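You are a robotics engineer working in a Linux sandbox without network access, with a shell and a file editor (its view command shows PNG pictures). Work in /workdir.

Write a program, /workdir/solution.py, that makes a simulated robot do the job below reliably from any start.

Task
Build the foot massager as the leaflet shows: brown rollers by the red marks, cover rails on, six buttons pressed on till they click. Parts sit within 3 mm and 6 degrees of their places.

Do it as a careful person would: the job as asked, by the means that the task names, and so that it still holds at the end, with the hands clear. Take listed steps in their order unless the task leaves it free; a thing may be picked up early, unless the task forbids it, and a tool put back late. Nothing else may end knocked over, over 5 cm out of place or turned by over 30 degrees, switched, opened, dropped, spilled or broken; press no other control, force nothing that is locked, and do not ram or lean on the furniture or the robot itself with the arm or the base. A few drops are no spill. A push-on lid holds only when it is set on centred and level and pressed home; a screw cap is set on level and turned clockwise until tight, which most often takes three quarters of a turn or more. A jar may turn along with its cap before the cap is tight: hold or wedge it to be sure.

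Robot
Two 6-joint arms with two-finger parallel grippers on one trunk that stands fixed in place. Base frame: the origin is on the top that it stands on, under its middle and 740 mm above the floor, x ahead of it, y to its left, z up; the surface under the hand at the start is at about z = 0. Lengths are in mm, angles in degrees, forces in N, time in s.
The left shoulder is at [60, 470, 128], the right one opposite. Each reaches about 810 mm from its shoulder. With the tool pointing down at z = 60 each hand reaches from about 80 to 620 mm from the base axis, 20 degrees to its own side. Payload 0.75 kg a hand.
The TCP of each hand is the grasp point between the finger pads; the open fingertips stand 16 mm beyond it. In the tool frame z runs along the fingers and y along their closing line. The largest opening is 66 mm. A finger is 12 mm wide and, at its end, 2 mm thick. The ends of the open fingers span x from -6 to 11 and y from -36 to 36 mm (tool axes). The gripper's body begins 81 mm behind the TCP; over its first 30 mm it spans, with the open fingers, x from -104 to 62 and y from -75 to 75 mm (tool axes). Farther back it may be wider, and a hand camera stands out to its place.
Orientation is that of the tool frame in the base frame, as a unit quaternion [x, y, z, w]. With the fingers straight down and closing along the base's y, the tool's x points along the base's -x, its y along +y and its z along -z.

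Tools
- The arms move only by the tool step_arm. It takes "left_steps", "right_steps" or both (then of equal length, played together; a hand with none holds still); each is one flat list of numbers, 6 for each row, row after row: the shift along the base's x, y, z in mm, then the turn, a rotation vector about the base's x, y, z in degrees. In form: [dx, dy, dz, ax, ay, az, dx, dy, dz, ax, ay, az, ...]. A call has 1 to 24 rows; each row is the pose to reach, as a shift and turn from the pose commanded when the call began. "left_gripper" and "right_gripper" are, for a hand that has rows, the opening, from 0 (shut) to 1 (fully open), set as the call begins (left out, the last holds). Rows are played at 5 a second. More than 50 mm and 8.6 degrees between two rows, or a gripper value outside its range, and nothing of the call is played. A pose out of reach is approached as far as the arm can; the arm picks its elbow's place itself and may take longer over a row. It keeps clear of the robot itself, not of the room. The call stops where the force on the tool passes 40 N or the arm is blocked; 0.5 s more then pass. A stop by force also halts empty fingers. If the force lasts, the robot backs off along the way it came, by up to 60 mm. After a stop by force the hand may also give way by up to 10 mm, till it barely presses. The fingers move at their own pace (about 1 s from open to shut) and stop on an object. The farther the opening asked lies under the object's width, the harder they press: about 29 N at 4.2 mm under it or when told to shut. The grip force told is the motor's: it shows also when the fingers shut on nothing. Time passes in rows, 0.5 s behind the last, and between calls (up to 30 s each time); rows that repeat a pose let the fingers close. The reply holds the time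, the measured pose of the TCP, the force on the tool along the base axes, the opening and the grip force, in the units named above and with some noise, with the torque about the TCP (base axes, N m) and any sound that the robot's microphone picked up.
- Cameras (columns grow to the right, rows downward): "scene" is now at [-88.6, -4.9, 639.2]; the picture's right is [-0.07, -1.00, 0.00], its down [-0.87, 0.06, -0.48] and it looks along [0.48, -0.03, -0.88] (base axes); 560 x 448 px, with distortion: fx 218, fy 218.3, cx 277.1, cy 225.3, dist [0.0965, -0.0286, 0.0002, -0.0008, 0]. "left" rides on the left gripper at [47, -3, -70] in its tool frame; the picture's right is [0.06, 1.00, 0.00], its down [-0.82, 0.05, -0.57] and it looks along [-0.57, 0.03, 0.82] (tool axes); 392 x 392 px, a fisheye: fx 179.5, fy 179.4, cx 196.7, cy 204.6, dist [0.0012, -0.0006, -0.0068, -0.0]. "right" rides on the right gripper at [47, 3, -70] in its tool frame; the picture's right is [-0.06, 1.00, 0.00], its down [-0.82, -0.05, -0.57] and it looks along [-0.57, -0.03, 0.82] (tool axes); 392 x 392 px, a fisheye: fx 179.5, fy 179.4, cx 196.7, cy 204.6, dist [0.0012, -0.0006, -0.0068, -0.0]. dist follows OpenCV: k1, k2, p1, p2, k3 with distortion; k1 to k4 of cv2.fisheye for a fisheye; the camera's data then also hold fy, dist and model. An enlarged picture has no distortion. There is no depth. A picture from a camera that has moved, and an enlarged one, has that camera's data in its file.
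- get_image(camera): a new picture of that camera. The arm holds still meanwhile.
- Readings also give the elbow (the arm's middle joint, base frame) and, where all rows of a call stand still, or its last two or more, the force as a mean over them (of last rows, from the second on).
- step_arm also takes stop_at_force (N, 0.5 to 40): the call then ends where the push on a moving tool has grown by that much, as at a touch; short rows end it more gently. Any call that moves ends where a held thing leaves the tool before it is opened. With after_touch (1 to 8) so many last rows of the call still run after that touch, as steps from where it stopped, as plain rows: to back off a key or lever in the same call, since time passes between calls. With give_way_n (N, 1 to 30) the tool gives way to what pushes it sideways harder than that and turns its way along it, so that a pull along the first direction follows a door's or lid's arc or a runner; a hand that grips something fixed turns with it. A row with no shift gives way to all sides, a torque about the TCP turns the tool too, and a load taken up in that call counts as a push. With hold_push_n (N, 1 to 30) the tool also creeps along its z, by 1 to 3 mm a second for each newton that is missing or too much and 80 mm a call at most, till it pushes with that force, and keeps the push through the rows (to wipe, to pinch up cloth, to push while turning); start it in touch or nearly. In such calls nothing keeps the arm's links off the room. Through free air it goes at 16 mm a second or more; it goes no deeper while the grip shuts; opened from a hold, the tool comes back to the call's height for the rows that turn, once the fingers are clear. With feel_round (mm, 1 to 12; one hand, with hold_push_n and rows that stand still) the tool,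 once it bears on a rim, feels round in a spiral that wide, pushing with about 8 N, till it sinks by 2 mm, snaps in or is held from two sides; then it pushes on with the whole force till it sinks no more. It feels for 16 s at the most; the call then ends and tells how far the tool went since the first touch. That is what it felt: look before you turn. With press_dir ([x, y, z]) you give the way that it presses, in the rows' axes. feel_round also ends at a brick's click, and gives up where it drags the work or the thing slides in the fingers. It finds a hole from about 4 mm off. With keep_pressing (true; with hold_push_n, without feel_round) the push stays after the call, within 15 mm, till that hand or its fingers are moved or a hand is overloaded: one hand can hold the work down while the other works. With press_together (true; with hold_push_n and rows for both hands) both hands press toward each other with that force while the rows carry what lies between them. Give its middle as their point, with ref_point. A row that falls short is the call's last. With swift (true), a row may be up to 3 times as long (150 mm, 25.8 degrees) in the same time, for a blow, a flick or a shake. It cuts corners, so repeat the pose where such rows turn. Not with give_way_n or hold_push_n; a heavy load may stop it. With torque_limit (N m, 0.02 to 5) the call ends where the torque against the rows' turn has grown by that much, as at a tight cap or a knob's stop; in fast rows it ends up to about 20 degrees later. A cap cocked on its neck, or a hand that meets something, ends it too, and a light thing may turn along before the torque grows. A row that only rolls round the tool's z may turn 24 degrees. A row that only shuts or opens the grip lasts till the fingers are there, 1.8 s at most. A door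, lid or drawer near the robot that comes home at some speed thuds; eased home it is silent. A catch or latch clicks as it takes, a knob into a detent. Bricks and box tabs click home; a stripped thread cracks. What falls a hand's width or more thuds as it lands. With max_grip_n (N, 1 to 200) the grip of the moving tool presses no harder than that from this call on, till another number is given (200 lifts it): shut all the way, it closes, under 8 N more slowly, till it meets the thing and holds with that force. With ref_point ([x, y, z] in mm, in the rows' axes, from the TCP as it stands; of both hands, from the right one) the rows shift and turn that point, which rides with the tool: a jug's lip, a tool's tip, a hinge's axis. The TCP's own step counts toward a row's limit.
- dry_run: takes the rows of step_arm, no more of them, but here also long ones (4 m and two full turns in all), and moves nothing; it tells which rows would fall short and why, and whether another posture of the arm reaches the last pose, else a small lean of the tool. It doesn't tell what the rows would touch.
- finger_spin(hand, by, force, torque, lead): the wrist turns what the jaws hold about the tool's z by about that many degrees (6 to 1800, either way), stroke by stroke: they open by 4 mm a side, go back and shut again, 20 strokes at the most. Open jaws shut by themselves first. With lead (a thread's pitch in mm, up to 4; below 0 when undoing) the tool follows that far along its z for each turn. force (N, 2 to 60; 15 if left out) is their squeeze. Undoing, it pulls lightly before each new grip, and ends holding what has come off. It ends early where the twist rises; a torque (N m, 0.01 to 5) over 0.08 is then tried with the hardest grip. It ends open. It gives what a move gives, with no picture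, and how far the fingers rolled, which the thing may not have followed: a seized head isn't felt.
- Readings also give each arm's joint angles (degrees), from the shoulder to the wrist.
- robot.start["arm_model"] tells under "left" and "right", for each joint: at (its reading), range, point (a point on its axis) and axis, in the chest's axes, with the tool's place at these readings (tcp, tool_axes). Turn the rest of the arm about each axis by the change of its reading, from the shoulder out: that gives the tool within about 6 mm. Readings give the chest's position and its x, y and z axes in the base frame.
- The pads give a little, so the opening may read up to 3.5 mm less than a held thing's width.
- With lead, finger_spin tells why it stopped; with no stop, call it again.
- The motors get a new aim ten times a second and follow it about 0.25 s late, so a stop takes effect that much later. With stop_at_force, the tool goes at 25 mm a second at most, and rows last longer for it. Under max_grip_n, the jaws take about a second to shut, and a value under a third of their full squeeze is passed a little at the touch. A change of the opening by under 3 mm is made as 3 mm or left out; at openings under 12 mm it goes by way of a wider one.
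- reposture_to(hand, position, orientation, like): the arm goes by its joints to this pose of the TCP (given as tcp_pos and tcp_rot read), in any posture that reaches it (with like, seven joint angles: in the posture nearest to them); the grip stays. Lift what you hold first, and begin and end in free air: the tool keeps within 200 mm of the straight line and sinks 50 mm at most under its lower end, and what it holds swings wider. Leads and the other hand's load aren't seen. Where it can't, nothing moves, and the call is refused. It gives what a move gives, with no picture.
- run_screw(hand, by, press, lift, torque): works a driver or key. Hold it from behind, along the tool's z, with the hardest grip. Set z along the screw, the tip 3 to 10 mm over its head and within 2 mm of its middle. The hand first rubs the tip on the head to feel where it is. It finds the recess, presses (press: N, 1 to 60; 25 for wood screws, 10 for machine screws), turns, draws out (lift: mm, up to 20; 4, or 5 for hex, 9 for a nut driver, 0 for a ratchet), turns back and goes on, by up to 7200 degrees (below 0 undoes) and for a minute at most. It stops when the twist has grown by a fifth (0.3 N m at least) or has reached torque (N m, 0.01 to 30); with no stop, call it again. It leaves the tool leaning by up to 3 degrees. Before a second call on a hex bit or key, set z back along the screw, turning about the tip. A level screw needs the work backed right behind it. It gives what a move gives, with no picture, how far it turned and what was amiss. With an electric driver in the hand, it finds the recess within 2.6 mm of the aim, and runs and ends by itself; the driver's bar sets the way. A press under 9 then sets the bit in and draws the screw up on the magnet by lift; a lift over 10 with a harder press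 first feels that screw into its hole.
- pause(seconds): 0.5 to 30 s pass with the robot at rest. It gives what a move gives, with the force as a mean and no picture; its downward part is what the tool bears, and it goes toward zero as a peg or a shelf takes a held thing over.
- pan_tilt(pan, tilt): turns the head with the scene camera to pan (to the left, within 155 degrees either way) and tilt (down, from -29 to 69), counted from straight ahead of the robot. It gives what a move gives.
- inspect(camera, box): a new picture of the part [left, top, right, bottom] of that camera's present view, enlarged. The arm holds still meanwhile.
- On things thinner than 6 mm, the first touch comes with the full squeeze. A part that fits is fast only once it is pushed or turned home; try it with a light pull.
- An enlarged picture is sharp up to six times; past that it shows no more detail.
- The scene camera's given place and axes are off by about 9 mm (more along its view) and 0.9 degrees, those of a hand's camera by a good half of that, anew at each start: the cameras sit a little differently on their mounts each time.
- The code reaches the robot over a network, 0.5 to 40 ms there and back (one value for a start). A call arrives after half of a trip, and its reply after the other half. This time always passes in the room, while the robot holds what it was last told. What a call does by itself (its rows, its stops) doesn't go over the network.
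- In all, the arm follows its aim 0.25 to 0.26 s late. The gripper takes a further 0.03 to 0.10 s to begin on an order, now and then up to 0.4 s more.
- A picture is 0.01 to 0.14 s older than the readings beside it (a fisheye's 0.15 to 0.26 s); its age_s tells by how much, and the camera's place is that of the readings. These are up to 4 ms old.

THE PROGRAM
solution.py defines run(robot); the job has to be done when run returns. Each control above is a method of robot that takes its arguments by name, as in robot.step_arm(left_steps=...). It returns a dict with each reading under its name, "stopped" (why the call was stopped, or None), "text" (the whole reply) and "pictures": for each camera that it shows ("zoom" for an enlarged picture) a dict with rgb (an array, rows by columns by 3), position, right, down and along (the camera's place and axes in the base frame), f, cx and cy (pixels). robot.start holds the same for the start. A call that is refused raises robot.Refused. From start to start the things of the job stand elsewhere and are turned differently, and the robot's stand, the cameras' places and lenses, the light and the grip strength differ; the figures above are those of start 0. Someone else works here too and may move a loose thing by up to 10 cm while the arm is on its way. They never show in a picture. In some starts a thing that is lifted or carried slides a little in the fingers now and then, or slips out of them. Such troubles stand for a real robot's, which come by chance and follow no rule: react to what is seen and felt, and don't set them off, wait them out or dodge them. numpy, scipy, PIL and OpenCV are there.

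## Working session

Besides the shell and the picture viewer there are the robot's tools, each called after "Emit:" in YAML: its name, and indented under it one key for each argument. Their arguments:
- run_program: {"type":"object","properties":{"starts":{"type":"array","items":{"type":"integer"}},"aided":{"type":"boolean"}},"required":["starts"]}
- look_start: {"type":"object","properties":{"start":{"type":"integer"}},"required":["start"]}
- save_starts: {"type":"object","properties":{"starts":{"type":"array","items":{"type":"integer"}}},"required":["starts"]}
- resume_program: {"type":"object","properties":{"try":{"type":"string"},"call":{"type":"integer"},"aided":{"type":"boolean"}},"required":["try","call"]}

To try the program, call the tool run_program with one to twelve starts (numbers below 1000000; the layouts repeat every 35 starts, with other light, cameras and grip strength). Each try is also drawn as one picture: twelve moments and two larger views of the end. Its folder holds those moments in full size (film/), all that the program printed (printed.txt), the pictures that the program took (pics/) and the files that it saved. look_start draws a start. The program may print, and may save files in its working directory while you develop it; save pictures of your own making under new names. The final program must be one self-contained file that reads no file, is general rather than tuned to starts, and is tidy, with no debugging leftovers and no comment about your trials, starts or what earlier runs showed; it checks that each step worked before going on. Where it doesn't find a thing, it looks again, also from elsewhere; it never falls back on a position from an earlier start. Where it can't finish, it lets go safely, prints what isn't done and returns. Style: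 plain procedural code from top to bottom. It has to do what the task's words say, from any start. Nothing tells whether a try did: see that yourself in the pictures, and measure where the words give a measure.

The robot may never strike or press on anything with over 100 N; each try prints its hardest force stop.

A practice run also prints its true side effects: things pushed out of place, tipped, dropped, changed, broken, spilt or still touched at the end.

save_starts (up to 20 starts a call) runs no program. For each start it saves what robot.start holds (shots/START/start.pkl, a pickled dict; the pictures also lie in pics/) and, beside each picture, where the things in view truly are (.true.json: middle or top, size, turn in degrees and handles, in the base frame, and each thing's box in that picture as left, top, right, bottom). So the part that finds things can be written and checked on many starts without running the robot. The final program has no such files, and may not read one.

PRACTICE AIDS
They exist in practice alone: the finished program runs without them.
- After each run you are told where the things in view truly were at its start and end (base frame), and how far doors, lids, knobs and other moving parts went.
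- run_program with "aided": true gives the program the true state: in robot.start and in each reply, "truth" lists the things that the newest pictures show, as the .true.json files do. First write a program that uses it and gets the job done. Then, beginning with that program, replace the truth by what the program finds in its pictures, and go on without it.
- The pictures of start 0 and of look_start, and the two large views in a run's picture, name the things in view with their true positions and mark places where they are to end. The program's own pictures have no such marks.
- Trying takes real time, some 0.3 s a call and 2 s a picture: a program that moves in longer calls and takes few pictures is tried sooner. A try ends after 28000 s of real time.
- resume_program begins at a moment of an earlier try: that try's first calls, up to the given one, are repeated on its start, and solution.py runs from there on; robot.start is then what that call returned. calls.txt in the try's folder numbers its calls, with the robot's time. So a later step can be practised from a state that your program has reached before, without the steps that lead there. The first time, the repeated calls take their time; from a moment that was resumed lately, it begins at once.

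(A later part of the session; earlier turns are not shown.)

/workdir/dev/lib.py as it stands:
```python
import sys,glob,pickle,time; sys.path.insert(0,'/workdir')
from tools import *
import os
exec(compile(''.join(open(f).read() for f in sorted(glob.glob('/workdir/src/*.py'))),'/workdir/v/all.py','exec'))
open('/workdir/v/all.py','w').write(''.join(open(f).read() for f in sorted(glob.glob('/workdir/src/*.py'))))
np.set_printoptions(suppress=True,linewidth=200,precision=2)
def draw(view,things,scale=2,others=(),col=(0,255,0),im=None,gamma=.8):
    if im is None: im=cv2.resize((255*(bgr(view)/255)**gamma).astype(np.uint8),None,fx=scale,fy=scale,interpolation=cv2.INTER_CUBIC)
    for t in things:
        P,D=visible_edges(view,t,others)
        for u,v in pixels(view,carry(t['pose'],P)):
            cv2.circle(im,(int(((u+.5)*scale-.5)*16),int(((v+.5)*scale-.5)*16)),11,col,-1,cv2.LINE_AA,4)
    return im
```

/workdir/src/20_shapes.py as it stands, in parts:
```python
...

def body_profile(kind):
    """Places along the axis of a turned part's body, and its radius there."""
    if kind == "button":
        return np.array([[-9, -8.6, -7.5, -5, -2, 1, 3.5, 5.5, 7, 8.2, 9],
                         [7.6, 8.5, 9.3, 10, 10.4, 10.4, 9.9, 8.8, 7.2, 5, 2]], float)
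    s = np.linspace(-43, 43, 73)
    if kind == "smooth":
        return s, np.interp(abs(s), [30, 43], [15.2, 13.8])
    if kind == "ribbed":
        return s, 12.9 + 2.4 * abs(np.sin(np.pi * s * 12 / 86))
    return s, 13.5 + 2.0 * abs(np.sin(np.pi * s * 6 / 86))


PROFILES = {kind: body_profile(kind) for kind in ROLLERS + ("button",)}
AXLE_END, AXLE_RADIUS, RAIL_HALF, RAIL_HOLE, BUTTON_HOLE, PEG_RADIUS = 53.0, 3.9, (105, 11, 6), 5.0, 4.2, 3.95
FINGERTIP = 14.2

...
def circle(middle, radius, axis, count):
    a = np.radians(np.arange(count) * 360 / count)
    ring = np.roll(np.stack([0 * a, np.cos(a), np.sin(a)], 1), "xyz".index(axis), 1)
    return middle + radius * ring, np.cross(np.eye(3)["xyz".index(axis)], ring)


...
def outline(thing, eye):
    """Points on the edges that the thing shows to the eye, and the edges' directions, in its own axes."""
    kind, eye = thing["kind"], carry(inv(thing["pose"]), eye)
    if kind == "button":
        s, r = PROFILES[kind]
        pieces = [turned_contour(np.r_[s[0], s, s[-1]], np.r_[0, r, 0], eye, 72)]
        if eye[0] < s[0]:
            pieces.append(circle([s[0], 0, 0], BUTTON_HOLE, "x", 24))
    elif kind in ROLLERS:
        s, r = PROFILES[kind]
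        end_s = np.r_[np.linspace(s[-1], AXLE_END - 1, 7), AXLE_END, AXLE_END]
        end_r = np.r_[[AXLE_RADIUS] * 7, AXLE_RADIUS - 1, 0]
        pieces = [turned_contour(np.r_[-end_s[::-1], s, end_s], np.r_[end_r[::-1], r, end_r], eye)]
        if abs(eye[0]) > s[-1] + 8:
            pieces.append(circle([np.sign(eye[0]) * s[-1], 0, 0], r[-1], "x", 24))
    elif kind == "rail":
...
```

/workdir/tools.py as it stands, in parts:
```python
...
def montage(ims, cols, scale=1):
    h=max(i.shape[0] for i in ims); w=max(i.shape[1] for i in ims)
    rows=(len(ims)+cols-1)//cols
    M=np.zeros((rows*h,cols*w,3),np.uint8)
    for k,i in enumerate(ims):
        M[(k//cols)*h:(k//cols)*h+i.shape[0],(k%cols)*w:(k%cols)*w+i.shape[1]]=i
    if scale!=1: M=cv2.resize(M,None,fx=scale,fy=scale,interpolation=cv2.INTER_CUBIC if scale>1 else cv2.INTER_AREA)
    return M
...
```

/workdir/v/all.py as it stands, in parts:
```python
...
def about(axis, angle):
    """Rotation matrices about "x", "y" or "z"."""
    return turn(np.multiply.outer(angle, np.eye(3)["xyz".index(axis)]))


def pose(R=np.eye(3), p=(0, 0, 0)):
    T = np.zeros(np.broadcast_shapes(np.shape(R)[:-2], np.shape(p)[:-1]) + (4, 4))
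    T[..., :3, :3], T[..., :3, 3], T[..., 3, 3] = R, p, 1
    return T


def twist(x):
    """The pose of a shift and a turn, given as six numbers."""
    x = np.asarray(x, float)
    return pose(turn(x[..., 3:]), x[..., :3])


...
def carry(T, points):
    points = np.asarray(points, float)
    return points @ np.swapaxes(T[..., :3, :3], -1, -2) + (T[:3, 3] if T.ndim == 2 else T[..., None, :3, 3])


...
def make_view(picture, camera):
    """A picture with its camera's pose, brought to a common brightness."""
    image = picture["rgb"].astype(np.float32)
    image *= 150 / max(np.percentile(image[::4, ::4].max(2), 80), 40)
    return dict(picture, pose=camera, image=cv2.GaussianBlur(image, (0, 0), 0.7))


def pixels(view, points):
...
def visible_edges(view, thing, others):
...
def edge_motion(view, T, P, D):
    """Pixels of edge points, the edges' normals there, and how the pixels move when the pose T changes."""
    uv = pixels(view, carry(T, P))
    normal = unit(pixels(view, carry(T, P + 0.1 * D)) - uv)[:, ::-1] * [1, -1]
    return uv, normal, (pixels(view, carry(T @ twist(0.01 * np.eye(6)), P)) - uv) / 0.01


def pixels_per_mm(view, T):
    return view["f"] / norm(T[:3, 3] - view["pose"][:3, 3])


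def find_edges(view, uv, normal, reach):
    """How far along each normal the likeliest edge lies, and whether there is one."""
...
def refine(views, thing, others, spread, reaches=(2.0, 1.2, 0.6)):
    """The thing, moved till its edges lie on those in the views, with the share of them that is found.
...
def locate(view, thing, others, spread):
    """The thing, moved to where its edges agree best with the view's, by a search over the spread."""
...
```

View /workdir/v/a.png

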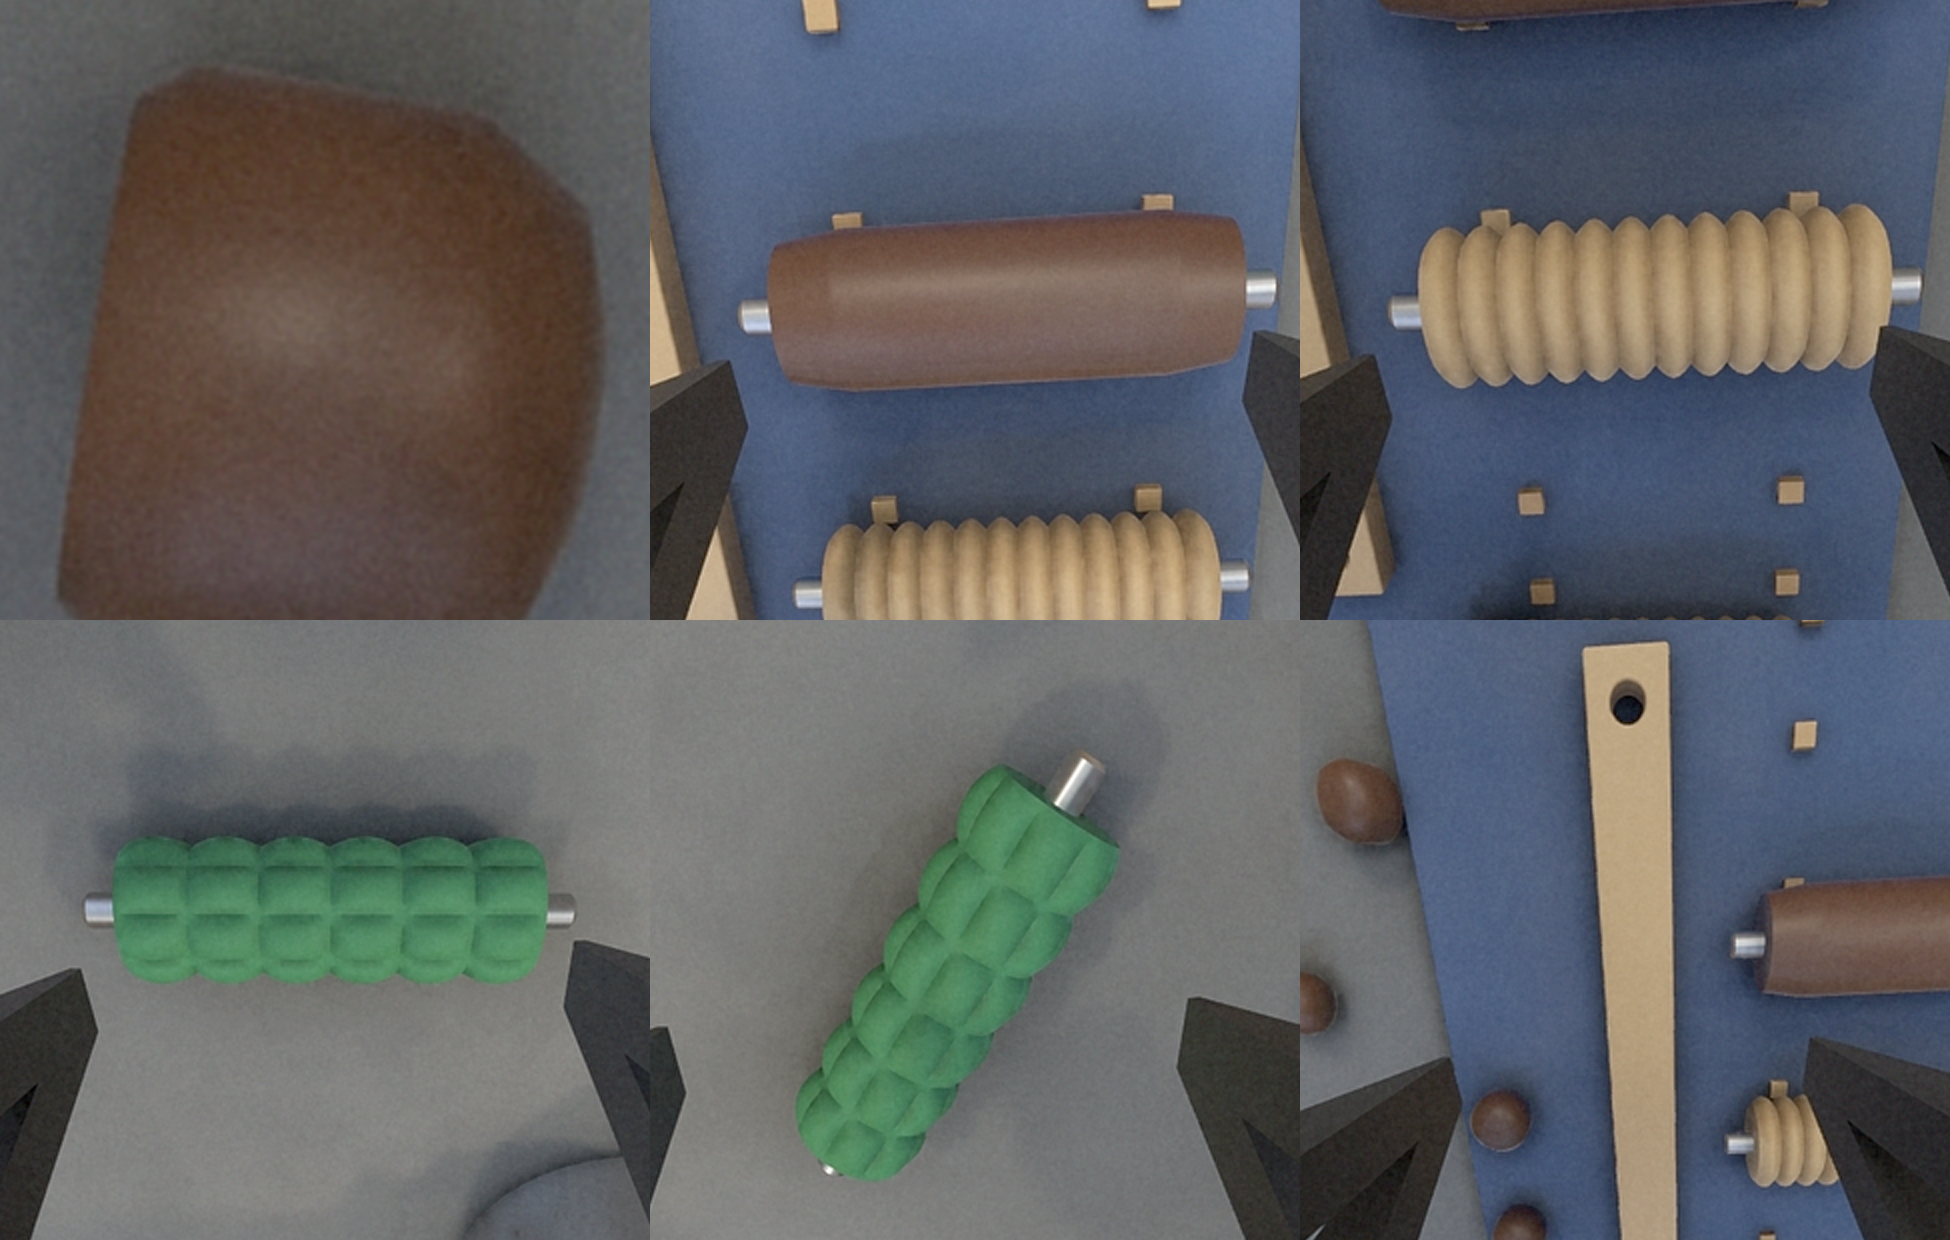

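```bash
cd /workdir && python3 - <<'E'
s=open('src/20_shapes.py').read()
a=s.index('def body_profile'); b=s.index('PROFILES =')
s=s[:a]+'''def body_profile(kind):
    """Places along the axis of a turned part's body, and its radius there."""
    if kind == "button":
        corners = np.array(BUTTON_SECTION)
        return np.array([np.interp(np.arange(0, len(corners) - 0.9, 0.2), range(len(corners)), c) for c in corners.T])
    s = np.linspace(-BODY_END, BODY_END, 73)
    inner, outer, shape = BODIES[kind]
    if kind == "smooth":
        return s, np.interp(abs(s), [shape, BODY_END], [outer, inner])
    return s, inner + (outer - inner) * abs(np.sin(np.pi * s * (6 if kind == "ribbed" else 3) / BODY_END)) ** shape


BUTTON_SECTION = ((-9, 9.0), (-7, 10.5), (4, 10.5), (7.7, 7.3), (9, 0.1))
BODIES = {"smooth": (13.5, 15.3, 30), "ribbed": (12.5, 15.3, 1), "green": (13, 15.3, 1)}
BODY_END = 43.0
'''+s[b:]
s=s.replace('53.0, 3.9, (105, 11, 6), 5.0, 4.2, 3.95','53.0, 3.3, (105, 11, 6), 4.5, 4.2, 3.95')
s=s.replace('''            pieces.append(circle([s[0], 0, 0], BUTTON_HOLE, "x", 24))''','''            pieces += [circle([s[0], 0, 0], radius, "x", 24) for radius in (BUTTON_HOLE, r[0])]''')
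open('src/20_shapes.py','w').write(s)
E
cat > dev/g6.py <<'E'
import lib
from lib import *
from scipy.spatial import cKDTree
kind=sys.argv[1]
OB=[]
for r in ('016_start5','016_start26'):
    O,W=pickle.load(open(f'runs/{r}/log.pkl','rb'))
    for p,V in O:
        if p['kind']==kind: OB.append([p,[(make_view(v,v['pose']),f) for v,f in V]])
def setp(t):
    if kind=='button':
        lib.BUTTON_SECTION=((-9,t[0]),(t[1],t[2]),(t[3],t[4]),(t[5],t[6]),(t[7],.1)); lib.BUTTON_HOLE=t[8]
    elif kind=='rail': lib.RAIL_HALF=tuple(t[:3]); lib.RAIL_HOLE=t[3]; lib.PEGS=(-t[4],t[4])
    else: lib.BODIES[kind]=tuple(t[:3]); lib.BODY_END,lib.AXLE_END,lib.AXLE_RADIUS=t[3:]
    if kind!='rail': lib.PROFILES[kind]=body_profile(kind)
t={'button':[9,-7,10.5,4,10.5,7.7,7.3,9,4.2],'rail':[105,11,6,4.5,93.2]}.get(kind) or list(BODIES[kind])+[43,53,3.3]
t=np.array(t,float); setp(t)
for o in OB:
    p,V=o; best=None
    hyp=[np.eye(3)] if kind!='button' else [about('y',-90),about('y',90)]+[about('z',a) for a in range(0,360,45)]
    for R in hyp:
        q=dict(p,pose=p['pose']@pose(R)) if kind!='button' else dict(p,pose=pose(R,p['pose'][:3,3]))
        sp=[6,6,6,.01,8,8] if kind=='button' else [5,5,5,.01 if kind!='rail' else 2,4,4]
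        for k in (0,0,2,1): q=locate(V[k][0],q,[V[k][1]],np.multiply(sp,1 if k==0 else .6))
        q=refine([v for v,f in V],q,[],sp,(4,2.5,1.5,1))
        if best is None or q['share']>best['share']: best=q
    o[0]=best; print(best['pose'][:3,3],best['pose'][:3,0],best['share'])
ITEMS=[(i,v,f) for i,o in enumerate(OB) for v,f in o[1]]
dv=np.zeros((len(ITEMS),6))
def cur(k):
    i,v,f=ITEMS[k]; return dict(v,pose=v['pose']@twist(dv[k])),OB[i][0],f
for it,reach in enumerate((1.5,1.2,1,.8,.6,.6,.5,.5)):
    n=len(t); N=n+6*len(OB)+6*len(ITEMS); H=np.zeros((N,N)); g=np.zeros(N); allr=[]
    for k in range(len(ITEMS)):
        v,p,f=cur(k); setp(t); P,D=visible_edges(v,p,[f])
        if len(P)<10: continue
        uv,nm,mo=edge_motion(v,p['pose'],P,D); ppm=pixels_per_mm(v,p['pose']); off,ok=find_edges(v,uv,nm,max(2,reach*ppm))
        A=np.zeros((len(P),N)); i=ITEMS[k][0]; A[:,n+6*i:n+6*i+6]=(mo*nm).sum(2).T; X=carry(p['pose'],P)
        for j in range(6): A[:,n+6*len(OB)+6*k+j]=((pixels(dict(v,pose=v['pose']@twist(.01*np.eye(6)[j])),X)-uv)*nm).sum(1)/.01
        for j in range(n):
            setp(t+.05*np.eye(n)[j]); P2,D2=outline(p,v['pose'][:3,3]); d,ix=cKDTree(np.c_[P2,abs(D2)]).query(np.c_[P,abs(D)])
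            u2,n2,_=edge_motion(v,p['pose'],P2[ix],D2[ix]); n2*=np.sign((n2*nm).sum(1))[:,None]
            A[:,j]=(((u2-uv)*n2).sum(1)/.05).clip(-2*ppm,2*ppm)*(d<1)
        w=ok*.25/((reach*ppm/4)**2+off**2); H+=A.T@(A*w[:,None]); g+=A.T@(w*off); allr+=list(off[ok]/ppm)
    pr=np.r_[np.full(n,4),np.tile([.01,.01,.01,1,.01,.01],len(OB)),np.tile(np.array([.4,.4,.4,.15,.15,.15])**-2,len(ITEMS))]
    x0=np.r_[np.zeros(n+6*len(OB)),dv.ravel()]; s=np.linalg.solve(H+np.diag(pr),g-pr*x0)
    t=t+s[:n]; dv+=s[n+6*len(OB):].reshape(-1,6)
    for i,o in enumerate(OB): o[0]['pose']=o[0]['pose']@twist(s[n+6*i:n+6*i+6])
print(kind,t,'sd',np.sqrt(np.diag(inv(H+np.diag(pr))))[:n],'res',np.median(np.abs(allr)),'dv',dv.std(0)); setp(t)
for o in OB: print(o[0]['pose'][:3,3],o[0]['pose'][:3,0])
ims=[draw(cur(k)[0],[cur(k)[1]],1.2,[cur(k)[2]],gamma=.6) for k in range(0,len(ITEMS),max(1,len(ITEMS)//4))][:4]
cv2.imwrite(f'v/fit_{kind}.png',montage(ims,4))
E
(python3 dev/g6.py button > v/o1 2>&1 &  (for k in smooth ribbed green rail; do python3 dev/g6.py $k; done) > v/o2 2>&1; wait); cat v/o1 v/o2; python3 -c "
from tools import *
cv2.imwrite('v/a.png',montage([cv2.imread(f'v/fit_{k}.png') for k in 'button ribbed green rail'.split()],1))"
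```

```text
[ 500.92 -382.63   10.82] [-0.24 -0.14  0.96] 0.5862068965517241
[ 430.11 -329.92   17.95] [-0.06  0.06  1.  ] 0.7473118279569892
[ 379.97 -330.39   18.15] [-0.04  0.06  1.  ] 0.7401433691756273
[ 336.64 -394.22   12.02] [ 0.23  0.97 -0.01] 0.6488673139158576
[ 531.1  -336.64   10.05] [-0.15 -0.21  0.97] 0.6157303370786517
[ 437.2  -379.67    6.32] [ 0.01  0.02 -1.  ] 0.6532374100719425
[ 371.06 -380.1     9.08] [-0.85  0.39  0.35] 0.6381381381381381
[ 320.77 -327.42   16.87] [-0.07  0.02  1.  ] 0.7204301075268817
button [ 9.04 -7.49 10.24  3.43 10.5   7.2   7.99  9.02  4.33] sd [0.03 0.06 0.02 0.06 0.02 0.06 0.06 0.06 0.03] res 0.09700912871557181 dv [0.18 0.19 0.21 0.07 0.06 0.01]
[ 500.76 -382.94   11.4 ] [-0.23 -0.16  0.96]
[ 429.94 -330.38   17.76] [-0.01  0.    1.  ]
[ 379.88 -330.7    18.05] [-0.01  0.01  1.  ]
[ 336.69 -394.42   10.96] [ 0.22  0.97 -0.  ]
[ 530.91 -336.91   10.98] [-0.14 -0.23  0.96]
[ 437.01 -379.82    6.74] [ 0.01  0.02 -1.  ]
[ 371.06 -380.05    9.18] [-0.86  0.4   0.33]
[ 320.83 -327.43   16.77] [-0.04 -0.01  1.  ]
[ 322.12 -198.24   25.11] [-0.    1.    0.01] 0.4378937893789379
[ 323.28 -201.05   24.52] [ 0.01  1.   -0.01] 0.47446373850868234
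smooth [13.77 15.87 31.14 43.52 53.19  3.24] sd [0.02 0.02 0.12 0.05 0.06 0.02] res 0.13796904227584741 dv [0.24 0.24 0.28 0.09 0.12 0.11]
[ 321.85 -198.06   24.8 ] [0.   1.   0.01]
[ 323.4  -201.01   24.26] [ 0.  1. -0.]
[ 386.85 -200.81   27.88] [ 0.01  1.   -0.  ] 0.4651315789473684
[ 389.2  -202.13   25.1 ] [0.01 1.   0.01] 0.4861294583883752
ribbed [12.93 15.79  0.94 42.92 52.32  3.2 ] sd [0.03 0.02 0.02 0.04 0.06 0.03] res 0.1463812679806023 dv [0.22 0.39 0.68 0.14 0.06 0.09]
[ 386.81 -200.82   26.96] [ 0.01  1.   -0.  ]
[ 389.52 -202.16   25.67] [ 0.01  1.   -0.  ]
[140.54 -78.29  15.13] [0.89 0.45 0.01] 0.44126984126984126
[ 256.98 -201.03   24.09] [0.01 1.   0.01] 0.42678571428571427
green [13.26 15.69  0.81 43.47 52.93  3.66] sd [0.02 0.02 0.02 0.04 0.06 0.02] res 0.17533493391303445 dv [0.14 0.23 0.35 0.07 0.07 0.04]
[140.66 -78.04  14.98] [0.89 0.45 0.  ]
[ 257.09 -200.83   23.75] [0.01 1.   0.  ]
[ 354.74 -278.31   15.49] [ 1. -0. -0.] 0.6306349975763451
[ 354.59 -282.8    14.01] [ 1.   -0.01  0.  ] 0.6684440135724673
rail [105.36  11.29   6.04   4.64  93.11] sd [0.09 0.01 0.01 0.02 0.08] res 0.07789775637566229 dv [0.32 0.32 0.43 0.08 0.12 0.12]
[ 354.64 -278.78   14.45] [ 1. -0.  0.]
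[ 354.54 -282.83   13.98] [ 1.   -0.01  0.  ]
```

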